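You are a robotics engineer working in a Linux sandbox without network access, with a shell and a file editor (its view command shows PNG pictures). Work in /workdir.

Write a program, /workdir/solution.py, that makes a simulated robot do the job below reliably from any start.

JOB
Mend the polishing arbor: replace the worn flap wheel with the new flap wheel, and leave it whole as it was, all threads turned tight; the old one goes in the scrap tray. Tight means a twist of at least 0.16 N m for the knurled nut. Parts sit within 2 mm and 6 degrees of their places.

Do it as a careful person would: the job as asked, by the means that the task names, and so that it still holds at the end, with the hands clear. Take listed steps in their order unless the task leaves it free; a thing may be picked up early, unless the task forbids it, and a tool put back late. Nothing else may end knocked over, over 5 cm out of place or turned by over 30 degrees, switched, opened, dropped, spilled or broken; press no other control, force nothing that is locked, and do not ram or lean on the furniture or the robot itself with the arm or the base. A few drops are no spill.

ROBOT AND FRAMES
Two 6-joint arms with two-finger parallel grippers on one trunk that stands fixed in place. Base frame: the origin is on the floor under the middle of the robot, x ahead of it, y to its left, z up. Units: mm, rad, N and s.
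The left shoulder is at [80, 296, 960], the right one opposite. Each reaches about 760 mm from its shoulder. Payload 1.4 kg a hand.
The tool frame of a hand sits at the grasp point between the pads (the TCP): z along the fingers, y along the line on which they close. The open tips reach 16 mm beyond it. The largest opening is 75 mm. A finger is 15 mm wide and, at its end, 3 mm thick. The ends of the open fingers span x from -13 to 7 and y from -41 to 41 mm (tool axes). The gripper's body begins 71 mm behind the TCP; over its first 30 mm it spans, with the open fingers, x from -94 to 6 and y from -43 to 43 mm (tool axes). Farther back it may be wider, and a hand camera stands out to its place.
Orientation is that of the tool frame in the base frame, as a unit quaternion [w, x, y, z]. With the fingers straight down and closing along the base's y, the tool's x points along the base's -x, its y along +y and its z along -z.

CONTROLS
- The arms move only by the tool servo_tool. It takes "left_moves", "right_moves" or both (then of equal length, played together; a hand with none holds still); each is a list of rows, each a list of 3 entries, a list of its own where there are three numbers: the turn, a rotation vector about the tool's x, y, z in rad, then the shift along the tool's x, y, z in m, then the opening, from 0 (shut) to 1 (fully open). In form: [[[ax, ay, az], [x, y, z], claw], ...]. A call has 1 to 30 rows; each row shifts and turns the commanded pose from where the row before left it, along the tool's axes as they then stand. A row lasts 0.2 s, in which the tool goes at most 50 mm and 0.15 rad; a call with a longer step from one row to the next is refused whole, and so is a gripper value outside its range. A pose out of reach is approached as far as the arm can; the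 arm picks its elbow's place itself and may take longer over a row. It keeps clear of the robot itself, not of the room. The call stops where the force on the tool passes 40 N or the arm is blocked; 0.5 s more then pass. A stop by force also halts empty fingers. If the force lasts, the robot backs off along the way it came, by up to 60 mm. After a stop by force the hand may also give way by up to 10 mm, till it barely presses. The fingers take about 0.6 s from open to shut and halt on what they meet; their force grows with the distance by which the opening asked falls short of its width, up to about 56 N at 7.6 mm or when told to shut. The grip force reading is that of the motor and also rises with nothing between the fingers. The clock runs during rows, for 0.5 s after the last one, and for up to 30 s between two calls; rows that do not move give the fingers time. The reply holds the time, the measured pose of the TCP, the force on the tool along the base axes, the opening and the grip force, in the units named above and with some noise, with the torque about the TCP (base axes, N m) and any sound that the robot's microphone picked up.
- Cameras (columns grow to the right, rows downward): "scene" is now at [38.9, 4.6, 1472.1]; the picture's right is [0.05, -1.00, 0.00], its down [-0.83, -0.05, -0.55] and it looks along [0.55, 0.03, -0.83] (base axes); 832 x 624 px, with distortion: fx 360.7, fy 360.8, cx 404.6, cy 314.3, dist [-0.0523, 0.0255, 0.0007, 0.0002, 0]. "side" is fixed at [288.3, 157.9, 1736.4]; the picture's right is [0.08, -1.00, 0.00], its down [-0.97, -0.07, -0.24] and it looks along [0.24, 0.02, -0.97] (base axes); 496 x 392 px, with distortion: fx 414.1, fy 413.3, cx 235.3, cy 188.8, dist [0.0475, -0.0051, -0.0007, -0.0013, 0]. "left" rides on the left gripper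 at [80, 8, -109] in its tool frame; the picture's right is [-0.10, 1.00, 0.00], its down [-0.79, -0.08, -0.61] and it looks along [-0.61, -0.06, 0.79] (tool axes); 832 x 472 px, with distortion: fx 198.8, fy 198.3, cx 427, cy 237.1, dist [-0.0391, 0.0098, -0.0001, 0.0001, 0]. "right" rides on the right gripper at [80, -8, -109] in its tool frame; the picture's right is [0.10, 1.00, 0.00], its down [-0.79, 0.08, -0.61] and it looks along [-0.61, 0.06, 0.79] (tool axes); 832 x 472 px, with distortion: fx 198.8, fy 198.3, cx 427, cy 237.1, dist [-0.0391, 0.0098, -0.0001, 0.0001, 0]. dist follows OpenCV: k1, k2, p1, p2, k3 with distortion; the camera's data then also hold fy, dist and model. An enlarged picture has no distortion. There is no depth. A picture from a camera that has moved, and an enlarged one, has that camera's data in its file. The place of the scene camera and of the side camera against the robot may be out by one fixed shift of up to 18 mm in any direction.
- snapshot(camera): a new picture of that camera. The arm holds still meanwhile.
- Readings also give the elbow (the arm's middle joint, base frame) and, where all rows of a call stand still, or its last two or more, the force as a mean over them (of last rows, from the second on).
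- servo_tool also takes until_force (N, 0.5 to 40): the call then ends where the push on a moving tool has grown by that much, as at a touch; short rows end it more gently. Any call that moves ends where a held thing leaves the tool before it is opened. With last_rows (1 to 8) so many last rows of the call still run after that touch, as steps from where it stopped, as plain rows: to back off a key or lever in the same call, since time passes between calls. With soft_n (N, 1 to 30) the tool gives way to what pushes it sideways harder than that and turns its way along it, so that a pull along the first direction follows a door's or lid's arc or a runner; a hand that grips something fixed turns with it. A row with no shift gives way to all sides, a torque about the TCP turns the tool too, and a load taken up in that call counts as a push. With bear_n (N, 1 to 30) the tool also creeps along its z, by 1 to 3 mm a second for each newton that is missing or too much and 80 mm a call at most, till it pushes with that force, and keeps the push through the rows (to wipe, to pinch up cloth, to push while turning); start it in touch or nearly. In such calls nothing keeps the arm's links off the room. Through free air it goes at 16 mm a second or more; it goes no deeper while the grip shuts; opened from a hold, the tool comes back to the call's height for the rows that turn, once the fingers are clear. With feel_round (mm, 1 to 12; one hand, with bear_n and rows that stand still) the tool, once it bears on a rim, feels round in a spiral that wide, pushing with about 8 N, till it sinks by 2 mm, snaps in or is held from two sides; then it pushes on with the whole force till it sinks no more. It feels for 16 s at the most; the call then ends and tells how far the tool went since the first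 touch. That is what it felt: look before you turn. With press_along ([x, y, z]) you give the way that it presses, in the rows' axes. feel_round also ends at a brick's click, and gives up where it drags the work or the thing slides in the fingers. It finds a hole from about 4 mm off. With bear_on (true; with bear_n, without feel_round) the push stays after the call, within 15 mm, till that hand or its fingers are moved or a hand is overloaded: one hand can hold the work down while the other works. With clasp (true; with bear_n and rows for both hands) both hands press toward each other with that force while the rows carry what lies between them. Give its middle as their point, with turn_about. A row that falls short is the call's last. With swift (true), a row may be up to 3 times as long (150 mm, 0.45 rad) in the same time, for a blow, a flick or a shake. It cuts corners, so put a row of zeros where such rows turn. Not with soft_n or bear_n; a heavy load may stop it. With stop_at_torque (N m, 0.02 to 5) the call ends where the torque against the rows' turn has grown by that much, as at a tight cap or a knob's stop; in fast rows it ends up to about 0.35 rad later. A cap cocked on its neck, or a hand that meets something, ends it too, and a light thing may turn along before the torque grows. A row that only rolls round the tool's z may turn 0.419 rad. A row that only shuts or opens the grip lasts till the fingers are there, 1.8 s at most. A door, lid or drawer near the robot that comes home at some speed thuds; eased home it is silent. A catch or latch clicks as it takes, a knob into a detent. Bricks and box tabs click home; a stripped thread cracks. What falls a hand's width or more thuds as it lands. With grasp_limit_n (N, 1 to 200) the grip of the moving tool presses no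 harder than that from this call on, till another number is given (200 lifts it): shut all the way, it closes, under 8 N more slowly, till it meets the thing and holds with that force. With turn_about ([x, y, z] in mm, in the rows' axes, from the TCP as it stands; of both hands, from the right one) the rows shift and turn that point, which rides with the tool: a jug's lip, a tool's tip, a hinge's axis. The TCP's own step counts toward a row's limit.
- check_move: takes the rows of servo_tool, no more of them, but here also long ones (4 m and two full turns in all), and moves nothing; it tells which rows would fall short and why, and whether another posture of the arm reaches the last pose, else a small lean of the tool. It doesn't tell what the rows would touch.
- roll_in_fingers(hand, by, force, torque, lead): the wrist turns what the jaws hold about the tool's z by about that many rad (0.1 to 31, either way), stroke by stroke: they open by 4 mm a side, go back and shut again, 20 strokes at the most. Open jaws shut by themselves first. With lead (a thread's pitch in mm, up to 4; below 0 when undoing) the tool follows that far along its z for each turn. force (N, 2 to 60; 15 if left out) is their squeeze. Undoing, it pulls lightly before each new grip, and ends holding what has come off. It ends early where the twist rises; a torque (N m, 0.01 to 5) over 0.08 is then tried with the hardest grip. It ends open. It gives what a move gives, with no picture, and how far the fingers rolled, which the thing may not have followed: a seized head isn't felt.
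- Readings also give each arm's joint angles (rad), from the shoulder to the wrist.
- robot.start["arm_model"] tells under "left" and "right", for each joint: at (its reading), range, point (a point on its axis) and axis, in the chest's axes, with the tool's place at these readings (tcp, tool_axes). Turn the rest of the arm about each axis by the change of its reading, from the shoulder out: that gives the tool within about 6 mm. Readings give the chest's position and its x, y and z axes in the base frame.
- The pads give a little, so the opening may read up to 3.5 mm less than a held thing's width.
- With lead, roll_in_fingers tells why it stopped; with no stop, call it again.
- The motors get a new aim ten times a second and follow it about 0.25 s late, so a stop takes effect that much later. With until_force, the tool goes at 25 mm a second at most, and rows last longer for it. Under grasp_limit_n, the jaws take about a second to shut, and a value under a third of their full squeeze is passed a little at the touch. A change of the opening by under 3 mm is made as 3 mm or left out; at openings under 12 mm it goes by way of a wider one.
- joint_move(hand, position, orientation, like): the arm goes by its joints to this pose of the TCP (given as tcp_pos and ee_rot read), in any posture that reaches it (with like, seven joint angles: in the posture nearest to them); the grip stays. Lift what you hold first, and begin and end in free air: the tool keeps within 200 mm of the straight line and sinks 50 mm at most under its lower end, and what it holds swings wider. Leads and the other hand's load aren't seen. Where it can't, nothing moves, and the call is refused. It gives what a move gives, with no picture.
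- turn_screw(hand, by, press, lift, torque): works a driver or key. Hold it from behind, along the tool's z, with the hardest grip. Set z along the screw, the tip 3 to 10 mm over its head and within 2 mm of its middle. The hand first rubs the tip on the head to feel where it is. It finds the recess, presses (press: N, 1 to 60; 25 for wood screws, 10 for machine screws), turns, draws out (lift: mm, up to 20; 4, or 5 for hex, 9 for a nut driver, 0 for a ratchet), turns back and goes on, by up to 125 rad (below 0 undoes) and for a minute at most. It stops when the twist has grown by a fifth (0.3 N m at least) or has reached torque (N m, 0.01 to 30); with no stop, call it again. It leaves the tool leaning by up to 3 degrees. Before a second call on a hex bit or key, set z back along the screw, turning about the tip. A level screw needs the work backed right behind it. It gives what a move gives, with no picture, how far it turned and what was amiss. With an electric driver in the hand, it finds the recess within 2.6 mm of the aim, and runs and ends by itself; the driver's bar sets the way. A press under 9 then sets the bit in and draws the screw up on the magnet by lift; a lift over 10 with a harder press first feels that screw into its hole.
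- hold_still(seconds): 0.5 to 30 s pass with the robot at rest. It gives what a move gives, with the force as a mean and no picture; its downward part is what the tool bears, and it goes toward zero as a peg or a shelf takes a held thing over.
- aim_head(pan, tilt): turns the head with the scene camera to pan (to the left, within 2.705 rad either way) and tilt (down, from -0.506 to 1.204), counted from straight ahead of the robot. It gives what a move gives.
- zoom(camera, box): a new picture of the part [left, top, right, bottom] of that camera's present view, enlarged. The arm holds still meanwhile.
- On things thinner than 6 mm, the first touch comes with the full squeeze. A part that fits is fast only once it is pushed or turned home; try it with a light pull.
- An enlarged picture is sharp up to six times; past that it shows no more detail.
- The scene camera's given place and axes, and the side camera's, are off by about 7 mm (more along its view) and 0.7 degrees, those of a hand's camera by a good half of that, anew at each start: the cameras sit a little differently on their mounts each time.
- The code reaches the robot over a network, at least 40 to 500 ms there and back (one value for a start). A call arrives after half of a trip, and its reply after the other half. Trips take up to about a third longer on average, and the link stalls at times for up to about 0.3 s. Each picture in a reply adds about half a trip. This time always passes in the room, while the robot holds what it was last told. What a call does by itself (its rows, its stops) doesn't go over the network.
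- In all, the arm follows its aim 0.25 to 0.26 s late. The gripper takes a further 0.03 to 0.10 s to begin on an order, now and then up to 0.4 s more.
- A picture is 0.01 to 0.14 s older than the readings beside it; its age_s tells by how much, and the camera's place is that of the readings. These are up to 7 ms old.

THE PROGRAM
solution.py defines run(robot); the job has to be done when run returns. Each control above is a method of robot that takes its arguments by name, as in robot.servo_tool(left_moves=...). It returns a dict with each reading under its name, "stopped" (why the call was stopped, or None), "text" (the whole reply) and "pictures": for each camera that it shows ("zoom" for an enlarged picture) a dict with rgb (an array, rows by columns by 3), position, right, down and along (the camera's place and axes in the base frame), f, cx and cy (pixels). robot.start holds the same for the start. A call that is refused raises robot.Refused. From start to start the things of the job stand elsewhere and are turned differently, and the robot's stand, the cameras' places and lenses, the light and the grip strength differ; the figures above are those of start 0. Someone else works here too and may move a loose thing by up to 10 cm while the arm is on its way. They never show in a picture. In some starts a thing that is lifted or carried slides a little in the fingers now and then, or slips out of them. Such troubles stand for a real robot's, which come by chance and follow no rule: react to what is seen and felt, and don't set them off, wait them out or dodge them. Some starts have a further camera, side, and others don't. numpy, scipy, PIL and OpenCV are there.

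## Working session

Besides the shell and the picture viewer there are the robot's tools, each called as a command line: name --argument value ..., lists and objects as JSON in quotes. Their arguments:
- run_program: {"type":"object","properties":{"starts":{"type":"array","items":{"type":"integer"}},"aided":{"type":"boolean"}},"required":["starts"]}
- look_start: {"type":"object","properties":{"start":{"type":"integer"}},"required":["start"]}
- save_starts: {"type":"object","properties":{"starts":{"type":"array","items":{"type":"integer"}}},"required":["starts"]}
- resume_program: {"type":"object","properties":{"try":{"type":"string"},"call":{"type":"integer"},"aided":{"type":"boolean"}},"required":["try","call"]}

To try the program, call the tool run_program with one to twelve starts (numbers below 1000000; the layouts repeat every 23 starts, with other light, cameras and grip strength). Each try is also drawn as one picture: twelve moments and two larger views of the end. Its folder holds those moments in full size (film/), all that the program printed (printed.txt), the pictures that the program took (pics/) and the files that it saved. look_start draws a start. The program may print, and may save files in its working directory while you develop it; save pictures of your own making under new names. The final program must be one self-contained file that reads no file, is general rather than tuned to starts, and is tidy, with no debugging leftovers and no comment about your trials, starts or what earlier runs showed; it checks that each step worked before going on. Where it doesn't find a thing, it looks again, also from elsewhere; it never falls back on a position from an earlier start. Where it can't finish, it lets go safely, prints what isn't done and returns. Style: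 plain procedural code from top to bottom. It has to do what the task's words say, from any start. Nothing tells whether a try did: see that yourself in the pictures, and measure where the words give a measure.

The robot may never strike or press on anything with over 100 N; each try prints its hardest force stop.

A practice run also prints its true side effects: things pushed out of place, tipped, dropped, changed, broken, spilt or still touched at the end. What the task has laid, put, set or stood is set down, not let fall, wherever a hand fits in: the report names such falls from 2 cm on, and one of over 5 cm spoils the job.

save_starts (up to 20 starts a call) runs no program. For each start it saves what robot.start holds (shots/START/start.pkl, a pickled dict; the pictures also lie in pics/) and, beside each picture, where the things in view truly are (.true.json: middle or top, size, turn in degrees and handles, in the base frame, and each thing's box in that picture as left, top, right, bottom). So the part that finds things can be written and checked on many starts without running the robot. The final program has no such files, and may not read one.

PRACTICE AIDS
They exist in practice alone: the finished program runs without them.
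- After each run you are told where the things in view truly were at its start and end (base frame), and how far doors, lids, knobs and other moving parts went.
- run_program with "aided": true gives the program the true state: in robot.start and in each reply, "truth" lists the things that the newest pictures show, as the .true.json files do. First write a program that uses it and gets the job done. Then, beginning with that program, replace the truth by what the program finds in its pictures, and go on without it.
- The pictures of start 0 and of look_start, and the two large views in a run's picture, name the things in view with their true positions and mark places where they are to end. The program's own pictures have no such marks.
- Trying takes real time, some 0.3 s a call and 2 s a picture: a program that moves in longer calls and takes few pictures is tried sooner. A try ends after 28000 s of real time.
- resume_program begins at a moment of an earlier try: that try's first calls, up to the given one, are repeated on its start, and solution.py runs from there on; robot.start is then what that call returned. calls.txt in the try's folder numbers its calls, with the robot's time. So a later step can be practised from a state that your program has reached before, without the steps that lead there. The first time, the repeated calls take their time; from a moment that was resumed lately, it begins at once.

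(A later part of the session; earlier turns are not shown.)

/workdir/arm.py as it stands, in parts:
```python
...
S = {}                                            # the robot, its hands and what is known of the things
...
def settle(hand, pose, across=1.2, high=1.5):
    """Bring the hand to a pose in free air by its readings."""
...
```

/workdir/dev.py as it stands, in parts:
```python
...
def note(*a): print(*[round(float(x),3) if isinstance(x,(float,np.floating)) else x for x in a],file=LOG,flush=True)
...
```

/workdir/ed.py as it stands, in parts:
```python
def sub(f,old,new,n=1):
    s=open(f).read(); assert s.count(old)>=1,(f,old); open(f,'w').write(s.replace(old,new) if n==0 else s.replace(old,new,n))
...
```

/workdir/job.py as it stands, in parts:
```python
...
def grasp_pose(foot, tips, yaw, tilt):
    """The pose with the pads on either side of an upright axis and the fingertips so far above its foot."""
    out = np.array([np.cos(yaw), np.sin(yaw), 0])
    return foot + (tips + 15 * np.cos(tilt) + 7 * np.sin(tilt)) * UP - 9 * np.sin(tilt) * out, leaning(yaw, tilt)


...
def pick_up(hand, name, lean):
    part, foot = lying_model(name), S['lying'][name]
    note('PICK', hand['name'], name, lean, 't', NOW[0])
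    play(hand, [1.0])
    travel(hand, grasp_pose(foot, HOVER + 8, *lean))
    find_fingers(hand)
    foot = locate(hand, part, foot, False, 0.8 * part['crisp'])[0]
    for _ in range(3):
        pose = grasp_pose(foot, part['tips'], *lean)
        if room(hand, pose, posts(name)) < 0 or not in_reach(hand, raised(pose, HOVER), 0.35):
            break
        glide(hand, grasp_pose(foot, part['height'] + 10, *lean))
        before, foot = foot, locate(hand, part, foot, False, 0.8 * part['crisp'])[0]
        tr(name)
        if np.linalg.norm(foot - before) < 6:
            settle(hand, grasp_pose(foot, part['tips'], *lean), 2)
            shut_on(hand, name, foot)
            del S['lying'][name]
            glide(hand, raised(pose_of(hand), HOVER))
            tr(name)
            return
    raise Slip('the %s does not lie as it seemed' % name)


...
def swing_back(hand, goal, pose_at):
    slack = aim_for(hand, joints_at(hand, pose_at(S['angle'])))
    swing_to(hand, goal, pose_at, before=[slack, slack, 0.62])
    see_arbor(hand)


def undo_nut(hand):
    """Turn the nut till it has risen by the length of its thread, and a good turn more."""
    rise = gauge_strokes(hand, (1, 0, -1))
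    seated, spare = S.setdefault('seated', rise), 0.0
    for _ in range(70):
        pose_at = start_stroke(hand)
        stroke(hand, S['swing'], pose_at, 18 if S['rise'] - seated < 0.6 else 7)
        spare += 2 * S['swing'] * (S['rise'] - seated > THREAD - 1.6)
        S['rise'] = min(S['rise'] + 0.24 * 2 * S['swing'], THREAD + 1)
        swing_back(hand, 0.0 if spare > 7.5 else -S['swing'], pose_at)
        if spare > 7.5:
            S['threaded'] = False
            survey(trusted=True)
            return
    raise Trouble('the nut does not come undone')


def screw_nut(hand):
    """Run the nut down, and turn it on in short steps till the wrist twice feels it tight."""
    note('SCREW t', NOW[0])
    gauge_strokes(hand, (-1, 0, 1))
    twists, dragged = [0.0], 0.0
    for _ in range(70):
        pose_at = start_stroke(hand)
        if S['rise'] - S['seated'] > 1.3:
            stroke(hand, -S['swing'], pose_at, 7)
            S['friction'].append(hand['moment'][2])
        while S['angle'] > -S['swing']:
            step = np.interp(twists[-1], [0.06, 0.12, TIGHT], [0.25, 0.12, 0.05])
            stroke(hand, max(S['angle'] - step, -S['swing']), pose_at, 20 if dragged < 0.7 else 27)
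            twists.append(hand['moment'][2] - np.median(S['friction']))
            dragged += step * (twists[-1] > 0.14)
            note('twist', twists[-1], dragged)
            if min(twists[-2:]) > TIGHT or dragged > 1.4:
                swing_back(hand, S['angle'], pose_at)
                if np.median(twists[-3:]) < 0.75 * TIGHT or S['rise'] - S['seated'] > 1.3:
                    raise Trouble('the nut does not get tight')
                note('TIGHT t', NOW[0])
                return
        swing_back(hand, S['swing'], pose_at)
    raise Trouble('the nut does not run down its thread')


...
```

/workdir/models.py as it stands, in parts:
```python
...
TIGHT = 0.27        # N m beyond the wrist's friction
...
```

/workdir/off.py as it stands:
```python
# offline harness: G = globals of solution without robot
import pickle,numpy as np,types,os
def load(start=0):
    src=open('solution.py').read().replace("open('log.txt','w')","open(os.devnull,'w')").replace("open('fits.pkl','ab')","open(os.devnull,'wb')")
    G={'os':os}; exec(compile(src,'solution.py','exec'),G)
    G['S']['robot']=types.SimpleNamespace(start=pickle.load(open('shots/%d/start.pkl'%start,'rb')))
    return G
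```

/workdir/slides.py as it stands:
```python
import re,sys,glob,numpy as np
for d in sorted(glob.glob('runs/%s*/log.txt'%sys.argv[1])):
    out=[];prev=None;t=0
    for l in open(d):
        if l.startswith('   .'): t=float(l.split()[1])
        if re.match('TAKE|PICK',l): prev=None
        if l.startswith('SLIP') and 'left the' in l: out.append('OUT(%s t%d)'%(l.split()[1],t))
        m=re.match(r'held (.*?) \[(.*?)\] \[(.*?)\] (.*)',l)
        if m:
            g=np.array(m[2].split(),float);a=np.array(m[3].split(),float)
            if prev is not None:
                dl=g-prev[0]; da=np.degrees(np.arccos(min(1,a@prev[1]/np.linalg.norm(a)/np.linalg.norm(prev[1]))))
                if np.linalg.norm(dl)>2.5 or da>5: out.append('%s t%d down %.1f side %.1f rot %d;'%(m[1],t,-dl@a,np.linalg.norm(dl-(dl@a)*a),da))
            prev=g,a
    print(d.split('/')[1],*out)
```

```bash
cd /workdir && cat head.py vis.py models.py
```

```text
"""Replace the worn flap wheel of the polishing arbor.  Units: mm, rad, N; base frame unless noted."""
from contextlib import suppress
from itertools import product

import cv2
import numpy as np
from scipy.ndimage import binary_fill_holes
from scipy.spatial.transform import Rotation as Rot

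UP = np.array([0.0, 0.0, 1.0])


class Trouble(Exception):
    """The job cannot go on."""


class Slip(Exception):
    """A step did not work and may be tried anew."""


# ---------------------------------------------------------------- outlines in pictures

# Weights on the logarithms of red, green and blue; each is higher inside an outline than outside.
PAINTS = {'dark': (-.33, -.34, -.33), 'light': (.2, .8, 0), 'green': (-1, 1, 0), 'warm': (.7, 0, -.7),
          'any': (0, 0, 0)}


def unit(v):
    return v / np.linalg.norm(v, axis=-1, keepdims=True)


def turn(vector):
    return Rot.from_rotvec(vector).as_matrix()


def project(view, points):
    d = (points - view['at']) @ view['axes'].T
    return view['centre'] + view['f'] * d[..., :2] / np.maximum(d[..., 2:], 1.0)


def ray(view, pixels):
    d = (np.asarray(pixels, float) - view['centre']) / view['f']
    return np.concatenate([d, np.ones_like(d[..., :1])], -1) @ view['axes']


def make_view(picture):
    rgb = cv2.GaussianBlur(picture['rgb'].astype(np.float32), (0, 0), 0.8)
    return {'at': np.array(picture['position'], float), 'f': float(picture['f']), 'rgb': rgb,
            'axes': Rot.from_matrix([picture['right'], picture['down'], picture['along']]).as_matrix(),
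            'centre': np.array([picture['cx'], picture['cy']], float)}


def hidden(points, eye, solids):
    """Which points lie behind one of the solids, each (foot, axis, radius, height)."""
    out = np.zeros(len(points), bool)
    for foot, axis, radius, height in solids:
        a, d = points - foot, eye - points
        az, dz = a @ axis, d @ axis
        dz = np.where(abs(dz) < 1e-6, 1e-6, dz)
        a, d = a - az[:, None] * axis, d - dz[:, None] * axis
        ends = np.sort([(0.1 - az) / dz, (height - 0.1 - az) / dz], axis=0)
        lo, hi = np.maximum(ends[0], 0), np.minimum(ends[1], 1)
        t = np.clip(-(a * d).sum(1) / ((d * d).sum(1) + 1e-9), lo, np.maximum(lo, hi))
        out |= (hi > lo) & (np.linalg.norm(a + t[:, None] * d, axis=1) < radius - 0.3)
    return out


def solids_of(model, foot, axis):
    return [(foot + lo[1] * axis, axis, min(lo[0], hi[0]), hi[1] - lo[1])
            for profile, _ in model['hulls'] for lo, hi in zip(profile, profile[1:])]


def outline(model, foot, axis, view, others=()):
    """Visible points of a round model, each with a point along the outline and one outside of it."""
    height = (view['at'] - foot) @ axis
    near = view['at'] - foot - height * axis
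    away = np.linalg.norm(near)
    near = near / away
    lines = [((r, z, 0), (r, z, np.pi), paint) for r, z, paint in model['rings']]
    for profile, paint in model['hulls']:
        angle = 0.0 if height > profile[0][1] else np.pi
        for (r0, z0), (r1, z1) in zip(profile, profile[1:]):
            graze = np.arccos(np.clip((r0 + (r1 - r0) / (z1 - z0) * (height - z0)) / away, -1, 1))
            lines.append(((r0, z0, angle), (r0, z0, graze), paint))
            if 0 < graze < np.pi:
                lines.append(((r0, z0, graze), (r1, z1, graze), paint))
            angle = graze
        lines.append(((*profile[-1], angle), (*profile[-1], np.pi * (height > profile[-1][1])), paint))
    rows, paints, names = [], [], []
    for first, last, paint in lines:
        span = np.subtract(last, first)
        count = int(np.hypot(span[1], first[0] * span[2]) / min(1.5, first[0] / 6))
        if paint is None or not count:
            continue
        r, z, angle = (first + np.outer((np.arange(count) + 0.5) / count, span)).T
        for side in (np.cross(axis, near), np.cross(near, axis)):
            out = np.outer(np.cos(angle), near) + np.outer(np.sin(angle), side)
            point = foot + r[:, None] * out + np.outer(z, axis)
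            along = unit(span[0] * out + span[1] * axis + span[2] * np.cross(axis, out))
            rows.append(np.stack([point, point + 0.1 * along, point + 0.1 * out], 1))
            paints += [PAINTS[paint]] * count
            names += ['%g,%g%s' % (first[0], first[1], '|' if span[1] else '')] * count
    rows, paints, names = np.concatenate(rows), np.array(paints, np.float32), np.array(names)
    seen = ~hidden(rows[:, 0], view['at'], solids_of(model, foot, axis) + list(others))
    return rows[seen], paints[seen], names[seen]


def normals_of(view, rows):
    pixels = project(view, rows)
    along = unit(pixels[:, 1] - pixels[:, 0])
    normal = along[:, ::-1] * [1, -1]
    return pixels[:, 0], normal * np.where((normal * (pixels[:, 2] - pixels[:, 0])).sum(1) < 0, -1, 1)[:, None]


def edge_profiles(view, pixels, normal, paints, reach):
    """Strength, 0 to 1, of the expected edge at each whole pixel within reach along each normal."""
    steps = np.arange(-reach - 4, reach + 5)
    values = 0
    for slide in (-1.5, 0, 1.5):
        at = (pixels + slide * normal[:, ::-1] * [1, -1])[:, None] + steps[:, None] * normal[:, None]
        at = at.astype(np.float32)
        values = values + cv2.remap(view['rgb'], at[..., 0], at[..., 1], cv2.INTER_LINEAR,
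                                    borderMode=cv2.BORDER_REPLICATE) / 3
    level = cv2.blur(values, (9, 1), borderType=cv2.BORDER_REPLICATE) + 8
    fall = (values[:, :-2] - values[:, 2:]) / level[:, 1:-1]
    drop = np.where(paints.any(1)[:, None], (fall * paints[:, None]).sum(2), abs(fall).mean(2))
    drop = np.maximum(drop, 0)
    return (drop / (drop + 0.12))[:, 3:-3]


def usable(view, pixels):
    height, width = view['rgb'].shape[:2]
    ok = (pixels > 3).all(1) & (pixels < [width - 4, height - 4]).all(1)
    if 'covered' in view:
        at = np.clip(pixels, 0, [width - 1, height - 1]).astype(int)
        ok &= view['covered'][at[:, 1], at[:, 0]] == 0
    return ok


def pixel_shifts(view, points, normal):
    """Pixels along each normal for a millimetre of each point along x, y and z."""
    base = project(view, points)
    return np.stack([((project(view, points + e) - base) * normal).sum(1) * 10 for e in np.eye(3) * 0.1], 1)


def best_shift(view, rows, paints, across, deep):
    """The shift, up to so many mm across and along the line of sight, that lays the outline on edges."""
    middle = rows[:, 0].mean(0)
    sight = middle - view['at']
    scale = view['f'] / (sight @ view['axes'][2])
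    reach = int(across * scale * 1.42) + 3
    shrink = max(1.0, reach / 20)
    grid = np.arange(-across * scale, across * scale + 0.1, shrink * 1.2)
    grid = np.stack(np.meshgrid(grid, grid), -1).reshape(-1, 2)
    best = (-1.0, np.zeros(3))
    for depth in np.linspace(-deep, deep, 2 * int(deep / np.linalg.norm(sight) / 0.025) + 3):
        shift = depth * unit(sight)
        pixels, normal = normals_of(view, rows + shift)
        ok = usable(view, pixels)
        if ok.sum() < 10:
            continue
        profiles = edge_profiles(view, pixels[ok], normal[ok], paints[ok], reach)
        profiles = cv2.dilate(profiles, np.ones((1, 2 * int(shrink / 2) + 1), np.uint8))
        scores = profiles[np.arange(ok.sum()), np.rint(grid @ normal[ok].T).astype(int) + reach].mean(1)
        if scores.max() > best[0]:
            move = grid[scores.argmax()] * ((sight + shift) @ view['axes'][2]) / view['f']
            best = (scores.max(), shift + move @ view['axes'][:2])
    return best[1]


def edge_offsets(view, rows, paints, width):
    """Offset and strength of the likeliest edge near each outline point."""
    pixels, normal = normals_of(view, rows)
    reach = int(2.5 * width) + 2
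    profiles = edge_profiles(view, pixels, normal, paints, reach)
    steps = np.arange(1 - reach, reach)
    left, mid, right = profiles[:, :-2], profiles[:, 1:-1], profiles[:, 2:]
    peaks = np.where((mid >= left) & (mid > right), mid, 0)
    pick = np.arange(len(rows)), (peaks * np.exp(-0.5 * (steps / width) ** 2)).argmax(1)
    fine = 0.5 * (right[pick] - left[pick]) / np.maximum(2 * mid[pick] - left[pick] - right[pick], 1e-6)
    ok = usable(view, pixels)
    return steps[pick[1]] + np.clip(fine, -0.5, 0.5), peaks[pick] * ok, normal, ok


def fit(view, shape, foot, axis, across=6.0, deep=6.0, lean=0.0):
    """Lay shape(foot, axis) on the picture's edges; lean is how far, in rad, its axis may be off.

    Returns the foot, the axis and the share of the outline that lies on an edge."""
    foot, axis = np.array(foot, float), unit(np.array(axis, float))
    rows, paints = shape(foot, axis)[:2]
    if len(rows) < 10:
        return foot, axis, 0.0
    if across:
        foot = foot + best_shift(view, rows, paints, across, deep)
    guess, start = axis, foot
    for width in (6, 5, 4, 3, 2.5, 2, 1.5, 1.5, 1.5):
        rows, paints = shape(foot, axis)[:2]
        if len(rows) < 10:
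            return foot, axis, 0.0
        offset, strength, normal, ok = edge_offsets(view, rows, paints, width)
        middle = rows[:, 0].mean(0)
        shifts = pixel_shifts(view, rows[:, 0], normal)
        design = np.hstack([shifts, np.cross(rows[:, 0] - middle, shifts)])
        prior = np.r_[np.full(3, 1 / max(deep, 1.0) ** 2), np.full(3, 1 / max(lean, 1e-5) ** 2)] * 4
        pull = np.r_[start - foot, np.cross(axis, guess)]
        step = np.zeros(6)
        for _ in range(4):
            weight = strength ** 2 / (1 + ((offset - design @ step) / (0.5 * width)) ** 2)
            step = np.linalg.solve(design.T * weight @ design + np.diag(prior),
                                   design.T @ (weight * offset) + prior * pull)
        foot = middle + step[:3] + turn(step[3:]) @ (foot - middle)
        axis = turn(step[3:]) @ axis
    hits = (abs(offset - design @ step) < 1.3) & (strength > 0.25)
    return foot, axis, hits.sum() / max(ok.sum(), 0.4 * len(ok), 10)
# ---------------------------------------------------------------- the things

def disc(radius, height, bevel, z=0):
    return [(radius - bevel, z), (radius, z + bevel), (radius, z + height - bevel), (radius - bevel, z + height)]


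# A thing is its profiles (radius, height), the rings on its top and its marks.  A mark is a radius, a height
# and the tone there against the table's: brightness, red over green, yellow over blue, as logarithms.
TABLE, SHAFT, THREAD = 740.0, 127.0, 9.0
TIGHT = 0.27        # N m beyond the wrist's friction
TRAY, RED = np.array([75.0, 65.0, 35.0]), (-.8, .82, .42)
BODY = {'hulls': [(disc(36, 12, 1), 'dark'), ([(15, 12), (15, 46)], None), (disc(20, 6, 0.5, 46), 'any'),
                  ([(5, 52), (5, SHAFT - 1), (4, SHAFT)], 'any')], 'rings': [],
        'marks': [(46, 0, (0, 0, 0)), (29, 12, (-.7, -.04, -.16)), (14, 52, (-.2, -.05, -.17))]}
PARTS = {
    'nut': {'hulls': [(disc(15, 16, 1), 'warm')], 'rings': [(6.2, 16, 'any')],
            'marks': [(10.5, 16, (-.3, .18, .9)), (15, 8, (-.8, .2, .8))],
            'width': 30, 'height': 16, 'seat': 113, 'tips': 3.5, 'crisp': 0.75},
    'flange': {'hulls': [(disc(20, 11, 0.6), 'any')], 'rings': [(6.2, 11, 'any')],
               'marks': [(10, 11, (-.2, -.05, -.17)), (16, 11, (-.2, -.05, -.17))],
               'width': 40, 'height': 11, 'seat': 102, 'tips': 1.5, 'crisp': 0.72},
    'fleece wheel': {'hulls': [(disc(27.7, 20, 1.6), 'green')], 'rings': [(5.8, 20, 'dark')],
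                     'marks': [(12, 20, (-.6, -.67, -.05)), (23, 20, (-.6, -.67, -.05)), (27.7, 10, (-1.2, -.67, 0))],
                     'width': 56, 'height': 20, 'seat': 82, 'tips': 4, 'crisp': 0.72},
    'worn wheel': {'hulls': [([(27.2, 0), (27.2, 30)], 'dark')], 'rings': [(17.4, 30, 'any')],
                   'marks': [(11.5, 30, (-.55, .05, .13)), (22.5, 30, (-.55, 0, -.05)), (27.2, 15, (-1.2, 0, 0))],
                   'width': 56, 'height': 30, 'seat': 52, 'tips': 7, 'crisp': 0.52},
    'new wheel': {'hulls': [([(27.7, 0), (27.7, 30)], 'dark')], 'rings': [(17, 30, 'light'), (6.2, 30, 'dark')],
                  'marks': [(11.5, 30, (-.25, .27, 1.05)), (23, 30, (-.75, .6, .53)), (27.7, 15, (-1.5, .65, .6))],
                  'width': 56, 'height': 30, 'seat': 52, 'tips': 7, 'crisp': 0.6}}


def arbor_model(names):
    """The arbor with these parts on it."""
    parts = [(BODY, 0)] + [(PARTS[name], PARTS[name]['seat'] + S['rise'] * (name == 'nut')) for name in names]
    model = {key: [(r, z + lift, look) for part, lift in parts for r, z, look in part[key]] for key in ('rings', 'marks')}
    model['hulls'] = [([(r, z + lift) for r, z in profile], paint)
                      for part, lift in parts for profile, paint in part['hulls']]
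    return model
```

```bash
cd /workdir && cat arm.py eyes.py scene.py dev.py
```

```text
# ---------------------------------------------------------------- arms

JOINTS = [0, 1, 3, 4, 5, 6]
PLAY = np.array([4.5, 14, 12, 8, 5, 5]) * 1e-3      # how far friction lets each joint trail its aim
STIFFNESS = np.array([80, 80, 80, 10, 10, 10.0])  # N m / rad
S = {}                                            # the robot, its hands and what is known of the things


def new_hand(name):
    start = S['robot'].start
    model, picture = start['arm_model'][name], start['pictures'][name]
    chest = np.array(start['chest position'], float)
    hand = {'name': name, 'claw': 1.0, 'skew': np.eye(3), 'shift': np.zeros(3), 'sag': np.zeros(3),
            'held': None, 'resting': False, 'known': False,
            'zero': np.array(model['at'])[JOINTS], 'range': np.array(model['range'])[JOINTS],
            'points': np.array(model['point'])[JOINTS] + chest, 'axes': unit(np.array(model['axis'])[JOINTS]),
            'tcp0': np.array(model['tcp']) + chest,
            'tool0': Rot.from_matrix(np.transpose(model['tool_axes'])).as_matrix()}
    take_readings(hand, start)
    view = make_view(picture)
    hand['aim'], hand['whole'] = hand['read'], view
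    hand['lens'] = hand['read'][1].T @ (view['at'] - hand['read'][0]), view['axes'] @ hand['read'][1]
    return hand


def take_readings(hand, reply):
    name = hand['name']
    w, x, y, z = reply[name + '_ee_rot']
    hand['read'] = np.array(reply[name + '_tcp_pos'], float), Rot.from_quat([x, y, z, w]).as_matrix()
    hand['q'] = np.array(reply[name + '_joint angles'], float)[JOINTS]
    hand['width'] = reply[name + '_width']
    hand['moment'] = np.array(reply[name + '_moment'], float)
    hand['force'] = np.array(reply[name + '_ft_force'], float)


def pose_of(hand):
    """Where the hand is: its reading, less the skew that its camera has shown."""
    return hand['read'][0], hand['skew'] @ hand['read'][1]


def angle_between(a, b):
    return Rot.from_matrix(b @ a.T).as_rotvec()


def leaning(yaw, tilt):
    """Tool axes with the jaws level and the fingers leaning out by tilt toward the heading yaw."""
    return turn([0, 0, yaw]) @ turn([0, -tilt, 0]) @ np.diag([-1.0, 1.0, -1.0])


def heading(hand, point):
    return np.arctan2(point[1] - hand['points'][0][1], point[0] - hand['points'][0][0])


def forward(hand, q):
    """Tool position, tool axes and Jacobian at these joint angles."""
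    steps = Rot.from_rotvec(hand['axes'] * (q - hand['zero'])[:, None]).as_matrix()
    rot, shift, axes, points = np.eye(3), np.zeros(3), [], []
    for step, axis, point in zip(steps, hand['axes'], hand['points']):
        axes.append(rot @ axis)
        points.append(rot @ point + shift)
        shift = shift + rot @ (point - step @ point)
        rot = rot @ step
    tcp = rot @ hand['tcp0'] + shift
    return tcp, rot @ hand['tool0'], np.vstack([np.cross(axes, tcp - points).T, np.transpose(axes)])


def inverse(hand, pose, q=None):
    """Joint angles for a pose as it would read, or None where the arm does not get there."""
    q = (hand['q'] if q is None else q).copy()
    for _ in range(30):
        tcp, rot, jacobian = forward(hand, q)
        error = np.r_[pose[0] - tcp, angle_between(rot, pose[1]) * 200]
        if np.linalg.norm(error) < 0.02:
            return q
        jacobian[3:] *= 200
        step = np.linalg.solve(jacobian.T @ jacobian + 9 * np.eye(6), jacobian.T @ error)
        q += step * min(1, 0.4 / abs(step).max())
    return None


def in_reach(hand, pose, bend=0.85):
    """Whether the pose leaves each joint some room and the elbow some bend."""
    q = inverse(hand, (pose[0], hand['skew'].T @ pose[1]), hand['zero'])
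    return q is not None and q[2] > bend and bool(
        (q > hand['range'][:, 0] + 0.1).all() and (q < hand['range'][:, 1] - 0.1).all())


def between(start, end, step=45.0, swing=0.14):
    """Poses along the straight way from one pose to another."""
    rotation = angle_between(start[1], end[1])
    count = int(max(1, np.ceil(np.linalg.norm(end[0] - start[0]) / step), np.ceil(np.linalg.norm(rotation) / swing)))
    return [(start[0] + (end[0] - start[0]) * k / count, turn(rotation * k / count) @ start[1])
            for k in range(1, count + 1)]


def play(hand, aims):
    """Send aims, each a pose as it would read, or a number for the opening."""
    rows, hand['resting'] = [], False
    for aim in aims:
        if np.isscalar(aim):
            hand['claw'] = float(aim)
            rows.append([[0, 0, 0], [0, 0, 0], hand['claw']])
            continue
        for position, rot in between(hand['aim'], aim, 49, 0.149):
            before, facing = hand['aim']
            rows.append([Rot.from_matrix(facing.T @ rot).as_rotvec().tolist(),
                         (facing.T @ (position - before) / 1000).tolist(), hand['claw']])
            hand['aim'] = position, rot
    for first in range(0, len(rows), 30):
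        reply = S['robot'].servo_tool(**{hand['name'] + '_moves': rows[first:first + 30]})
        take_readings(hand, reply)
        trace(hand, reply)
        if reply['stopped']:
            hand['aim'], hand['sag'] = hand['read'], np.zeros(3)
            raise Slip(reply['stopped'])
        if hand['held'] and not grips(hand, hand['held'][0]):
            raise Slip('the %s has left the fingers' % hand['held'][0])


def grips(hand, name):
    return abs(hand['width'] + 1.3 - PARTS[name]['width']) < 4


def rebase(hand):
    """Make the commanded pose that which the hand reads."""
    position, rot = hand['read']
    x, y, z, w = Rot.from_matrix(rot).as_quat()
    reply = S['robot'].joint_move(hand=hand['name'], position=position.tolist(), orientation=[w, x, y, z],
                                  like=np.insert(hand['q'], 2, 0).tolist())
    hand['aim'], hand['sag'] = (position, rot), np.zeros(3)
    take_readings(hand, reply)
    trace(hand, reply)


def joints_at(hand, pose, q=None):
    q = inverse(hand, pose, q)
    if q is None:
        raise Trouble('a pose is out of reach')
    return q


def aim_for(hand, q):
    position, rot = forward(hand, q)[:2]
    return position - hand['sag'], rot


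def leading(hand, poses, force=0.0):
    """Aims that take the hand through poses against the joints' friction while it presses down with a force."""
    q, lead, aims = joints_at(hand, hand['read']), np.zeros(6), []
    for pose in poses:
        before, q = q, joints_at(hand, pose, q)
        lead = np.clip(lead + 3 * (q - before), -PLAY, PLAY)
        load = forward(hand, q)[2].T @ [0, 0, -force / 1000, 0, 0, 0]
        aims.append(aim_for(hand, q + lead + load / STIFFNESS))
    return aims


def as_read(hand, pose):
    return pose[0], hand['skew'].T @ pose[1]


def raised(pose, height):
    return pose[0] + height * UP, pose[1]


def glide(hand, *poses, step=12.0):
    """Go straight from pose to pose."""
    way = [hand['read']]
    for pose in poses:
        way += between(way[-1], as_read(hand, pose), step, 0.12)
    play(hand, leading(hand, way[1:]))


def ease(hand, pose, step=3.0):
    """Go a short way with a dying shiver in the joints, which frees them of their friction."""
    way = between(hand['read'], as_read(hand, pose), step)
    shiver = np.r_[np.full(len(way) - 1, 1.5), np.linspace(1.9, 0.7, 10), 0]
    way += way[-1:] * 10
    play(hand, [aim_for(hand, joints_at(hand, there) + (-1) ** k * shiver[k] * PLAY * [1, 1, -1, 1, 1, 1])
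                for k, there in enumerate(way)])


def settle(hand, pose, across=1.2, high=1.5):
    """Bring the hand to a pose in free air by its readings."""
    if np.linalg.norm(pose[0] - hand['read'][0]) > 12:
        glide(hand, pose)
    for _ in range(4):
        left = pose[0] - hand['read'][0]
        note('    left', left, np.degrees(angle_between(pose_of(hand)[1], pose[1])), 'sag', hand['sag'])
        if (np.hypot(*left[:2]) < across and abs(left[2]) < high
                and np.linalg.norm(angle_between(pose_of(hand)[1], pose[1])) < 0.03):
            return
        ease(hand, pose, 6.0)
        hand['sag'] = hand['sag'] + 0.7 * np.clip(hand['read'][0] - pose[0], -4, 4)
    if np.linalg.norm(pose[0] - hand['read'][0]) > 7:
        raise Slip('the hand does not get to its place')


def let_go(hand, claw):
    """Take the load off the joints and open."""
    slack = aim_for(hand, joints_at(hand, hand['read']))
    play(hand, [slack, slack])
    hand['held'] = None
    play(hand, [claw])


# ---------------------------------------------------------------- looking

# The outline of an open finger near its tip, as the hand's camera sees it (tool frame).
FINGER = np.array([[-14.5, 37.5, 2], [-3.9, 37.5, 14], [6.6, 37.5, 13.9], [6.9, 40.3, 13.4], [6.9, 44.9, -12.9]])


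def enlarge(camera, view, points, pad=8, most=6.0):
    """An enlarged picture of these points, given a view of the whole camera."""
    height, width = view['rgb'].shape[:2]
    pixels = project(view, np.array(points, float))
    lo, hi = pixels.min(0) - pad, pixels.max(0) + pad
    half = np.array([width, height]) / 2 * np.clip(max((hi - lo) / [width, height]), 1 / most, 1.0)
    middle = np.clip((lo + hi) / 2, half, [width, height] - half)
    box = np.rint(np.r_[middle - half, middle + half]).astype(int).tolist()
    return make_view(S['robot'].zoom(camera=camera, box=box)['pictures']['zoom'])


def mounted(hand, view):
    """A view of the hand's camera, put where that camera is."""
    here, facing = pose_of(hand)
    return dict(view, at=here + facing @ (hand['lens'][0] - hand['shift']), axes=hand['lens'][1] @ facing.T)


def hand_view(hand, points, pad=12, most=6.0):
    view = mounted(hand, enlarge(hand['name'], mounted(hand, hand['whole']), points, pad, most))
    here, facing = pose_of(hand)
    view['covered'] = np.zeros(view['rgb'].shape[:2], np.uint8)
    for side in (1, -1):
        corners = np.vstack([FINGER, [[-45, 37.5, -20], [-70, 37.5, -60], [6, 60, -60], [6, 37.5, -60]]])
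        corners = (corners - [0, 37.5 - hand['width'] / 2, 0]) * [1, side, 1]
        pixels = np.rint(project(view, here + corners @ facing.T)).astype(np.int32)
        cv2.fillConvexPoly(view['covered'], cv2.convexHull(pixels), 1)
    view['covered'] = cv2.dilate(view['covered'], np.ones((int(view['f'] / 50),) * 2, np.uint8))
    return view


def find_fingers(hand):
    """Learn how the hand's camera sits from where it shows the open fingertips."""
    if hand['known']:
        return
    here, facing = pose_of(hand)
    rows = []
    for a, b, count, out in zip(FINGER, FINGER[1:], (8, 8, 4, 16), ([0, -1, 0], [0, -1, 0], [0, 0, 1], [0, 1, 0])):
        points = a + np.outer((np.arange(count) + 0.5) / count, b - a)
        rows.append(np.stack([points, points + 0.1 * unit(b - a), points + 0.1 * np.array(out)], 1))
    rows = np.concatenate(rows) - [0, 37.5 - hand['width'] / 2, 0]
    rows = here + np.concatenate([rows, rows * [1, -1, 1]]) @ facing.T
    paints = np.tile(np.float32(PAINTS['dark']), (len(rows), 1))
    view = hand_view(hand, rows[:, 0], 25)
    del view['covered']
    shift, _, share = fit(view, lambda foot, axis: (rows + foot, paints), np.zeros(3), UP, 14, 18)
    note('fingers', hand['name'], facing.T @ shift, share)
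    if share > 0.7:
        hand['shift'], hand['known'] = hand['shift'] + facing.T @ shift, True


def box_of(model, foot, axis):
    rim = [(r, z) for profile, _ in model['hulls'] for r, z in profile]
    return [foot + z * axis + r * np.array(d) for r, z in rim for d in ([1, 0, 0], [-1, 0, 0], [0, 1, 0], [0, -1, 0])]


def fit_model(view, model, foot, axis=UP, across=6.0, deep=6.0, lean=0.0, others=()):
    def shape(foot, axis):
        return outline(model, foot, axis, view, others)
    found = fit(view, shape, foot, axis, across, deep, lean)
    keep(view, model, (foot, axis, across, deep, lean, others), found)
    return found


# ---------------------------------------------------------------- searching the table

TONES = np.array([[1 / 3, 1 / 3, 1 / 3], [1, -1, 0], [.5, .5, -1]], np.float32)
CELL = 4.0
GRID = np.stack(np.broadcast_arrays(*np.mgrid[200:790:CELL, -560:660:CELL], TABLE), -1)
AROUND = np.stack(np.broadcast_arrays(*np.mgrid[-48:49:3.0, -48:49:3.0], 0), -1)


def tones_at(view, points):
    """The tones at rows of points against the table's."""
    pixels = project(view, points).astype(np.float32)
    return np.log(cv2.remap(view['rgb'], pixels[..., 0], pixels[..., 1], cv2.INTER_LINEAR) + 6) @ TONES.T - view['table']


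def toned(view, points=GRID[30:110, 70:250]):
    """The view with the table's tone in it, which is that of most of these points."""
    seen = usable(view, project(view, points.reshape(-1, 3)))
    if not seen.any():
        raise Slip('the table is not in view')
    return dict(view, table=np.median(tones_at(dict(view, table=0), points).reshape(-1, 3)[seen], 0))


def closer(whole, points, pad):
    return dict(enlarge(whole['camera'], whole, points, pad), at=whole['at'], axes=whole['axes'], table=whole['table'])


def likeness(view, model, feet):
    """How much, 0 to 1, the picture looks like the model standing at each of rows of feet."""
    near = unit((view['at'] - feet) * [1, 1, 0])
    side = np.cross(UP, near)
    eye = np.array([np.hypot(*(view['at'] - feet.mean((0, 1)))[:2]), 0, view['at'][2] - TABLE])
    angles = np.arange(10) * np.pi / 5
    scores = []
    for r, z, tone in model['marks']:
        ring = np.c_[r * np.cos(angles), r * np.sin(angles), np.full(10, z)]
        ring = ring[~hidden(ring, eye, solids_of(model, np.zeros(3), UP))]
        spread = np.r_[0.35, [0.06 + 0.2 * np.hypot(*tone[1:])] * 2]
        misses = [(tones_at(view, feet + x * near + y * side + z * UP) - tone) / spread for x, y, z in ring]
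        if len(misses) > 2:
            scores.append(np.exp(-0.5 * np.square(misses).sum(-1)).mean(0))
    return np.exp(np.log(np.add(scores, 0.05)).mean(0)) - 0.05


def spot_thing(whole, model, enough, others=()):
    """The foot of a thing that stands on the table in a camera's whole picture, or None."""
    scores = likeness(whole, model, GRID).ravel()
    feet = GRID.reshape(-1, 3)
    scores[hidden(feet + 12 * UP, whole['at'], others)] = 0
    for _ in range(4):
        guess = feet[scores.argmax()]
        if scores.max() < 0.15:
            break
        view = closer(whole, box_of(model, guess, UP), 10)
        foot, _, share = fit_model(view, model, guess, UP, 8, 20, 0, others)
        like = likeness(view, model, foot[None, None])[0, 0]
        note('spot', guess, scores.max(), '->', foot, share, like)
        if min(share, like) > enough and abs(foot[2] - TABLE) < 45:
            return view['at'] + (foot - view['at']) * (view['at'][2] - TABLE) / (view['at'][2] - foot[2])
        scores[np.linalg.norm(feet - guess, axis=1) < 30] = 0
    return None


def lying_model(name, ground=(0, 0, 0)):
    """A part with the tone of the ground around it."""
    part = PARTS[name]
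    return dict(part, marks=part['marks'] + [(part['width'] / 2 + 10, 0, ground)])


def spot_part(whole, name, others):
    """The foot of a part that lies on the table or in the tray, or None."""
    foot = spot_thing(whole, lying_model(name), 0.5, others)
    if foot is None:
        on_red = dict(lying_model(name, RED), hulls=[(PARTS[name]['hulls'][0][0], 'green')])
        foot = spot_thing(whole, on_red, 0.3, others)
    return foot


def tray_corners(tray):
    """The corners of a tray given as x, y, z of its foot and its turn in hundredths of a rad."""
    corners = [TRAY * [x, y, z] for z in (0, 1) for x, y in ((1, 1), (1, -1), (-1, -1), (-1, 1))]
    return tray[:3] + corners @ turn([0, 0, tray[3] / 100]).T


def fit_tray(view, guess, free):
    """Lay the tray's shape on what is red in a picture, varying the values listed in free; None if it is not there."""
    red = 2.0 * binary_fill_holes(np.log(view['rgb'][::2, ::2] + 6) @ TONES[1] > 0.45) - 1
    if 'covered' in view:
        red[view['covered'][::2, ::2] > 0] = 0

    def inside(tray):
        mask = np.zeros(red.shape, np.uint8)
        cv2.fillConvexPoly(mask, cv2.convexHull(np.int32(project(view, tray_corners(tray)) * 8)), 1, shift=4)
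        return red[mask > 0]

    def score(tray):
        return inside(tray).sum()
    moves = np.eye(4)[free]
    if 2 in free:
        moves[2, :3] = unit(view['at'] - guess[:3])
    found = []
    for tray in guess + np.outer(np.arange(6) * 52, [0, 0, 0, 1]):
        for step in [32] * 4 + [16, 16, 8, 8, 4, 4, 2, 2]:
            for move in moves * step:
                tray = max([tray] + [t for t in (tray + move, tray - move) if abs(t[2] - guess[2]) < 25], key=score)
        found.append(tray)
    tray = max(found, key=score)
    seen = inside(tray)
    note('tray', guess, '->', tray, seen.sum() / max(abs(seen).sum(), 1), abs(seen).mean() if len(seen) else 0)
    return tray if seen.sum() > max(0.5 * abs(seen).sum(), 0.25 * len(seen)) else None


def spot_tray(whole):
    red = cv2.blur(np.float32(tones_at(whole, GRID)[..., 1] > 0.45), (30, 30))
    guess = np.r_[GRID.reshape(-1, 3)[red.argmax()], 0]
    return fit_tray(closer(whole, tray_corners(guess), 30), guess, [0, 1, 3])


def bare_table(whole):
    """For each cell of the grid, how far around it the table is bare."""
    tones = tones_at(whole, GRID)
    rough = cv2.morphologyEx(np.float32(tones), cv2.MORPH_GRADIENT, np.ones((3, 3), np.uint8))
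    plain = (rough < [0.07, 0.05, 0.05]).all(-1) & (abs(tones) < [0.4, 0.07, 0.08]).all(-1)
    plain = cv2.morphologyEx(np.uint8(plain), cv2.MORPH_OPEN, np.ones((5, 5), np.uint8))
    labels = cv2.connectedComponents(plain, connectivity=4)[1]
    beside = labels[(np.linalg.norm(GRID - S['arbor'], axis=-1) < 110) & (plain > 0)]
    table = labels == np.bincount(beside, minlength=2)[1:].argmax() + 1
    return cv2.distanceTransform(np.pad(np.uint8(table), 1), cv2.DIST_L2, 5)[1:-1, 1:-1] * CELL


import pickle
np.set_printoptions(precision=2,suppress=True,linewidth=200)
LOG=open('log.txt','w'); KEPT=[]; NOW=[0]; TRUTH={}
LONG={'nut':'knurled nut','arbor':'polishing arbor','flange':'arbor flange','worn wheel':'worn flap wheel','new wheel':'new flap wheel','tray':'scrap tray'}
def note(*a): print(*[round(float(x),3) if isinstance(x,(float,np.floating)) else x for x in a],file=LOG,flush=True)
def trace(hand,reply):
    TRUTH.update({t['name']:t for t in reply.get('truth',[]) if 'centre' in t})
    NOW[0]=reply['t']
    extra={k:v for k,v in reply.items() if k not in S['robot'].start and 'joints allow' not in k and 'mean' not in k}
    note('   .',reply['t'],hand['name'][0],hand['read'][0],'lag',np.round(hand['read'][0]-hand['aim'][0],1),np.degrees(angle_between(hand['aim'][1],hand['read'][1])).round(1),'w',hand['width'],'F',hand['force'],'M',hand['moment'],reply['stopped'] or '',extra or '')
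def keep(view,model,args,found):
    v=dict(view); v['rgb']=cv2.imencode('.jpg',view['rgb'].round().astype(np.uint8),[cv2.IMWRITE_JPEG_QUALITY,96,cv2.IMWRITE_JPEG_SAMPLING_FACTOR,cv2.IMWRITE_JPEG_SAMPLING_FACTOR_444])[1]
    if 'covered' in v: v['covered']=cv2.imencode('.png',v['covered'])[1]
    pickle.dump((v,model,args,found),open('fits.pkl','ab'))
    note('   fit#%d'%len(KEPT),np.array(args[0],float),'->',found[0],np.degrees(found[1][:2]),found[2]); KEPT.append(1)
def tr(*names):
    ts=[(n,TRUTH.get(LONG.get(n,n))) for n in names]
    if TRUTH: note('   truth',*['%s %s y%d t%d;'%(n,[int(v) for v in t['centre']],t['yaw'],t['tilt']) for n,t in ts if t])
def checkpoint(tag):
    pickle.dump({k:v for k,v in S.items() if k!='robot'},open('state_%s.pkl'%tag,'wb')); note('CHECKPOINT',tag,'t',NOW[0])
RESUME=None
def resume():
    if not RESUME: return 0
    S.update(pickle.load(open('/workdir/runs/%s/state_%d.pkl'%RESUME,'rb'))); return RESUME[1]
```

```bash
cd /workdir && cat ed.py rs.sh lg.sh && python3 - <<'E'
from ed import *
sub('job.py',"""pose_at, 20 if dragged < 0.7 else 27)
            twists.append(hand['moment'][2] - np.median(S['friction']))
            dragged += step * (twists[-1] > 0.14)
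            note('twist', twists[-1], dragged)
            if min(twists[-2:]) > TIGHT or dragged > 1.4:
                swing_back(hand, S['angle'], pose_at)
                if np.median(twists[-3:]) < 0.75 * TIGHT or S['rise'] - S['seated'] > 1.3:
""","""pose_at, 26 if max(twists[-3:]) > 0.12 else 20)
            twists.append(hand['moment'][2] - np.median(S['friction']))
            dragged += step * (twists[-1] > 0.14)
            note('twist', twists[-1], dragged)
            twist = np.mean(twists[-3:])
            if twist > (TIGHT if dragged < 0.7 else 0.8 * TIGHT) or dragged > 1.4:
                swing_back(hand, S['angle'], pose_at)
                if twist < 0.75 * TIGHT or S['rise'] - S['seated'] > 1.3:
""")
sub('job.py',"twists, dragged = [0.0], 0.0","twists, dragged = [0.0] * 3, 0.0")
sub('job.py',"till the wrist twice feels it tight","till the wrist feels it tight")
sub('job.py',"pose_at, 18 if S['rise'] - seated < 0.6 else 7)","pose_at, 24 if S['rise'] - seated < 0.6 else 7)")
sub('models.py',"TIGHT = 0.27 ","TIGHT = 0.25 ")
sub('job.py',"settle(hand, grasp_pose(foot, part['tips'], *lean), 2)","settle(hand, grasp_pose(foot, part['tips'] - 1.5, *lean), 2)")
E
python3 slides.py 022 | tail -30; python3 slides.py 019 | tail; ls runs | tail -30
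```

```text
def sub(f,old,new,n=1):
    s=open(f).read(); assert s.count(old)>=1,(f,old); open(f,'w').write(s.replace(old,new) if n==0 else s.replace(old,new,n))
def between(f,a,b,new):
    s=open(f).read(); i=s.index(a); j=s.index(b,i); open(f,'w').write(s[:i]+new+s[j:])
#!/bin/bash
for d in runs/$1_start*; do s=${d##*/}; echo "== $s $(head -c 300 $d/printed.txt)"; ./lg.sh $s | grep "SLIP\|TROUBLE\|DONE" | sed 's/stopped in row/row/; s/; the commanded.*one//' | cut -c1-130; ./lg.sh $s | grep "^twist" | tail -6 | awk '{printf "%s ", $2} END {print "dragged", $3}'; done
#!/bin/bash
d=$(ls -d runs/*${1} | tail -1); sed "s/{'left_mean.*//; s/polishing //; s/knurled //; s/  */ /g; s/\[ /[/g" $d/log.txt
022_start14 worn wheel t421 down 5.3 side 8.4 rot 4; flange t538 down 2.9 side 5.0 rot 1;
022_start15 worn wheel t429 down 1.3 side 2.6 rot 1; flange t596 down 3.1 side 5.1 rot 1;
022_start16 flange t538 down 3.0 side 5.3 rot 1;
022_start17 worn wheel t336 down 7.3 side 2.7 rot 8; worn wheel t340 down 5.4 side 0.9 rot 6; worn wheel t370 down 1.3 side 2.9 rot 1;
022_start18
022_start19 worn wheel t348 down 4.2 side 6.1 rot 6; worn wheel t352 down -3.7 side 6.7 rot 6; flange t536 down 2.4 side 4.6 rot 1; OUT(nut t592)
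022_start20 OUT(flange t303) worn wheel t403 down 1.4 side 3.1 rot 0; flange t526 down 3.6 side 5.9 rot 1;
022_start21 flange t515 down 3.2 side 5.6 rot 1;
022_start22 worn wheel t438 down 1.1 side 2.4 rot 0; flange t584 down 3.0 side 4.8 rot 1;
022_start26 new wheel t407 down 2.8 side 1.0 rot 0; new wheel t424 down 1.7 side 3.2 rot 2; new wheel t426 down 4.6 side 3.8 rot 4;
022_start33
022_start34 worn wheel t387 down 1.6 side 2.5 rot 5;
019_start10
019_start11 OUT(new t447) OUT(new t472)
019_start12
019_start3
019_start4 worn wheel t373 down 0.9 side 2.5 rot 0; new wheel t400 down 1.4 side 2.2 rot 2; new wheel t429 down 1.4 side 2.2 rot 1; new wheel t461 down 1.7 side 2.9 rot 1;
019_start6 worn wheel t434 down 3.9 side 8.1 rot 3; flange t567 down 2.9 side 5.7 rot 1; OUT(flange t568)
019_start7 worn wheel t397 down 1.0 side 2.5 rot 0; flange t587 down 2.2 side 4.1 rot 1;
019_start8
017_start0
017_start5
017_start6
017_start9
018_start0
018_start5
018_start6
018_start9
019_start10
019_start11
019_start12
019_start3
019_start4
019_start6
019_start7
019_start8
020_start8
021_start10
022_start14
022_start15
022_start16
022_start17
022_start18
022_start19
022_start20
022_start21
022_start22
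022_start26
022_start33
022_start34
```

```bash
cd /workdir && grep -v '^   \. \|fit#\|left ' runs/022_start19/log.txt | sed -n '/SLIP/,$p' | head -60 | cut -c1-220; grep -n "SLIP\|CHECKPOINT" runs/022_start19/log.txt | head -20; cat t15.py
```

```text
SLIP new wheel a thing is not where it was t 402.5
   truth new wheel [451, 266, 755] y-7 t0; arbor [487, 45, 804] y-108 t0;
spot [488.  40. 740.] 0.858 -> [487.22  41.79 738.32] 0.708 0.889
tray [ 500. -280.  740.    0.] -> [ 490. -264.  740.  158.] 0.808 1.0
spot [368. 112. 740.] 0.892 -> [376.38 116.78 723.08] 0.777 0.928
spot [372. 288. 740.] 0.706 -> [370.03 286.93 739.85] 0.913 0.915
spot [444. 284. 740.] 0.721 -> [445.39 287.09 736.38] 0.735 0.78
spot [376. -28. 740.] 0.688 -> [370.95 -30.33 742.9 ] 1.0 0.831
spot [ 252. -540.  740.] 0.382 -> [ 251.33 -559.9   720.37] 0.08 0.348
spot [240. 264. 740.] 0.379 -> [243.7  268.21 719.79] 0.045 0.351
spot [ 716. -256.  740.] 0.368 -> [ 709.7  -250.85  757.55] 0.062 0.395
spot [236. 620. 740.] 0.367 -> [241.99 640.63 727.77] 0.085 0.362
spot [ 500. -264.  740.] 0.489 -> [ 502.91 -267.12  732.62] 0.629 0.534
SURVEY [486.17  41.69 740.  ] [ 490. -264.  740.  158.] {'flange': array([368.51, 114.13, 740.  ]), 'fleece wheel': array([369.96, 286.87, 740.  ]), 'new wheel': array([443.33, 285.67, 740.  ]), 'nut': array([372.32, -30
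sight [6. 6. 0.] 0.64
sight [0. 3. 0.] 0.551
   truth new wheel [446, 290, 755] y-6 t0;
held new wheel [ 4.08  0.29 24.78] [-0.42  0.01 -0.91] 0.471
   truth new wheel [444, 289, 803] y-6 t0;
PUT ON new wheel t 427.3
held new wheel [ 5.07 -0.12 23.16] [-0.45  0.01 -0.89] 0.589
sight [3. 0. 0.] 0.822
arbor [484.92  40.03 745.59] skew [ 3.16  1.74 -0.  ]
held new wheel [ 4.93 -0.2  23.38] [-0.45  0.01 -0.89] 0.589
arbor [484.7   41.06 744.98] skew [3.   1.51 0.  ]
miss [  0.77  -1.72 134.86] [ 0.43 -0.26]
   truth new wheel [486, 44, 889] y-43 t1; arbor [487, 45, 804] y-108 t0;
held new wheel [ 4.9  -0.28 23.4 ] [-0.45  0.01 -0.89] 0.527
arbor [485.25  42.37 744.63] skew [2.93 1.56 0.  ]
miss [ -0.17  -1.02 133.58] [ 0.68 -0.28]
   truth new wheel [485, 45, 888] y-43 t1; arbor [487, 45, 804] y-108 t0;
held new wheel [ 4.9  -0.24 23.42] [-0.45  0.01 -0.89] 0.502
arbor [484.64  41.53 744.95] skew [3.   1.47 0.  ]
miss [ -0.29   1.19 132.33] [ 0.79 -0.46]
   truth new wheel [485, 47, 887] y-43 t1; arbor [487, 45, 804] y-108 t0;
held new wheel [ 4.94 -0.25 23.37] [-0.45  0.01 -0.89] 0.502
arbor [484.86  41.59 744.93] skew [2.87 1.5  0.  ]
miss [ -0.22  -0.58 134.57] [ 0.92 -0.38]
   truth new wheel [485, 45, 889] y-43 t1; arbor [487, 45, 804] y-108 t0;
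arbor [484.72  41.65 745.31] skew [3.08 1.64 0.  ]
held new wheel [ 4.97 -0.17 23.33] [-0.45  0.01 -0.89] 0.546
down [  0.97  -0.68 121.75] [ 0.53 -0.5 ]
   truth new wheel [486, 45, 876] y-43 t1; arbor [487, 45, 804] y-108 t0;
   truth new wheel [487, 45, 808] y-43 t2; arbor [487, 45, 804] y-108 t0;
arbor [484.36  42.62 746.59] skew [3.06 1.57 0.  ]
   truth new wheel [487, 45, 807] y-43 t0; arbor [487, 45, 804] y-108 t0;
CHECKPOINT 5 t 484.7
sight [3. 9. 0.] 0.794
sight [0. 0. 0.] 0.711
   truth fleece wheel [372, 292, 750] y-78 t0;
held fleece wheel [ 5.35 -0.07 20.91] [-0.42  0.   -0.91] 0.85
   truth fleece wheel [374, 291, 803] y-78 t0;
PUT ON fleece wheel t 504.0
held fleece wheel [ 5.18 -0.05 21.12] [-0.42  0.01 -0.91] 0.857
sight [-3. -3.  0.] 0.716
arbor [483.55  40.68 745.1 ] skew [3.05 1.61 0.  ]
held fleece wheel [ 5.23 -0.04 21.05] [-0.42  0.01 -0.91] 0.887
arbor [483.64  40.9  745.1 ] skew [ 2.93  1.67 -0.  ]
miss [  0.28   0.2  132.97] [ 0.43 -0.  ]
   truth fleece wheel [486, 46, 882] y-107 t0; arbor [487, 45, 804] y-108 t0;
284:CHECKPOINT 1 t 278.3
320:CHECKPOINT 2 t 299.5
358:CHECKPOINT 3 t 325.1
478:CHECKPOINT 4 t 392.7
507:SLIP new wheel a thing is not where it was t 402.5
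721:CHECKPOINT 5 t 484.7
785:CHECKPOINT 6 t 523.9
863:CHECKPOINT 7 t 569.3
895:SLIP nut stopped in row 4 (left hand): the held thing left the tool; the commanded pose is now the measured one t 592.8
1049:SLIP nut the fingers missed the nut t 695.5
1158:SLIP nut the fingers missed the nut t 755.5
1246:SLIP nut the fingers missed the nut t 815.5
1357:SLIP nut the fingers missed the nut t 895.5
1446:SLIP nut the fingers missed the nut t 947.8
1537:SLIP nut the fingers missed the nut t 1004.9
1693:SLIP nut the fingers missed the nut t 1136.2
1792:SLIP nut the fingers missed the nut t 1192.8
1886:SLIP nut the fingers missed the nut t 1251.2
1975:SLIP nut the fingers missed the nut t 1306.1
2078:SLIP nut the fingers missed the nut t 1375.2
import off,numpy as np
G=off.load(); S=G['S']; UP=G['UP']; np.set_printoptions(precision=2,suppress=True)
L=G['new_hand']('left'); print(L['range'].T, L['zero'])
for x,y in ((380,300),(450,300),(520,300),(600,300),(400,100),(500,100)):
    foot=np.array([x,y,740.]); print(x,y)
    for sw in (0,.4,.8,1.2,1.57,-.8,-1.2,-1.57,2.0,2.4):
        ok=[t for t in np.arange(-.7,1.01,.1) if G['in_reach'](L,(foot+22*UP,G['leaning'](G['heading'](L,foot)+sw,t)),0.6)]
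        print('  %.1f:%s'%(sw,'%.1f..%.1f'%(min(ok),max(ok)) if ok else '-'),end='')
    print()
```

```bash
cd /workdir && for f in $(grep -l "held thing left\|has left the fingers" runs/*/log.txt); do echo "== $f"; python3 - $f <<'E'
import sys,re
L=open(sys.argv[1]).read().split('\n')
for i,l in enumerate(L):
    if l.startswith('SLIP') and ('held thing left' in l or 'has left' in l):
        name=l.split()[1]
        prev=[x for x in L[:i] if x.startswith('   . ')][-2:]
        for p in prev: print('   ',re.sub(r' +',' ',p)[:50])
        t=[x for x in L[:i] if 'truth '+name in x][-1:]+[x for x in L[i:] if 'truth '+name in x][1:2]
        print('   ',name,[x.split(';')[0][9:] for x in t])
E
done
```

```text
== runs/016_start6/log.txt
== runs/017_start0/log.txt
== runs/019_start11/log.txt
     . 445.5 l [424.6 230.9 771.4] lag [-0.8 0.1 -2.4]
     . 447.4 l [426.2 231.4 824.2] lag [-3.6 1.2 -9. ]
    new ['new wheel [429, 236, 755] y165 t0', 'new wheel [429, 226, 755] y161 t0']
     . 468.5 l [429. 221.5 772.7] lag [-1.6 -0. 1.7] [
     . 472.1 l [429.1 220.9 825.7] lag [-4.4 0.4 -6.8]
    new ['new wheel [429, 226, 755] y161 t0', 'new wheel [429, 220, 755] y159 t0']
== runs/019_start6/log.txt
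     . 567.0 l [372.2 -12.9 809.9] lag [ -5.9 6.9 -11.
     . 568.8 l [373.2 -13.9 915.2] lag [-137.9 -59.2 1
    flange ['flange [376, -24, 796] y-93 t1', 'flange [371, -22, 745] y-94 t0']
== runs/022_start19/log.txt
     . 591.1 l [362.9 -28.1 815.8] lag [ -4.5 5.4 -14.
     . 592.8 l [364. -28.4 918.1] lag [-116.9 -75.3 11
    nut ['nut [369, -24, 795] y107 t1', 'nut [298, -59, 748] y123 t180']
== runs/022_start20/log.txt
     . 302.0 l [421.4 162.1 811.1] lag [-1.3 -0.4 3.6]
     . 303.0 l [424. 161.3 811.1] lag [ 2.2 -1.5 43.3]
    flange ['flange [481, 45, 883] y-54 t1', 'flange [421, 164, 745] y-45 t0']
```

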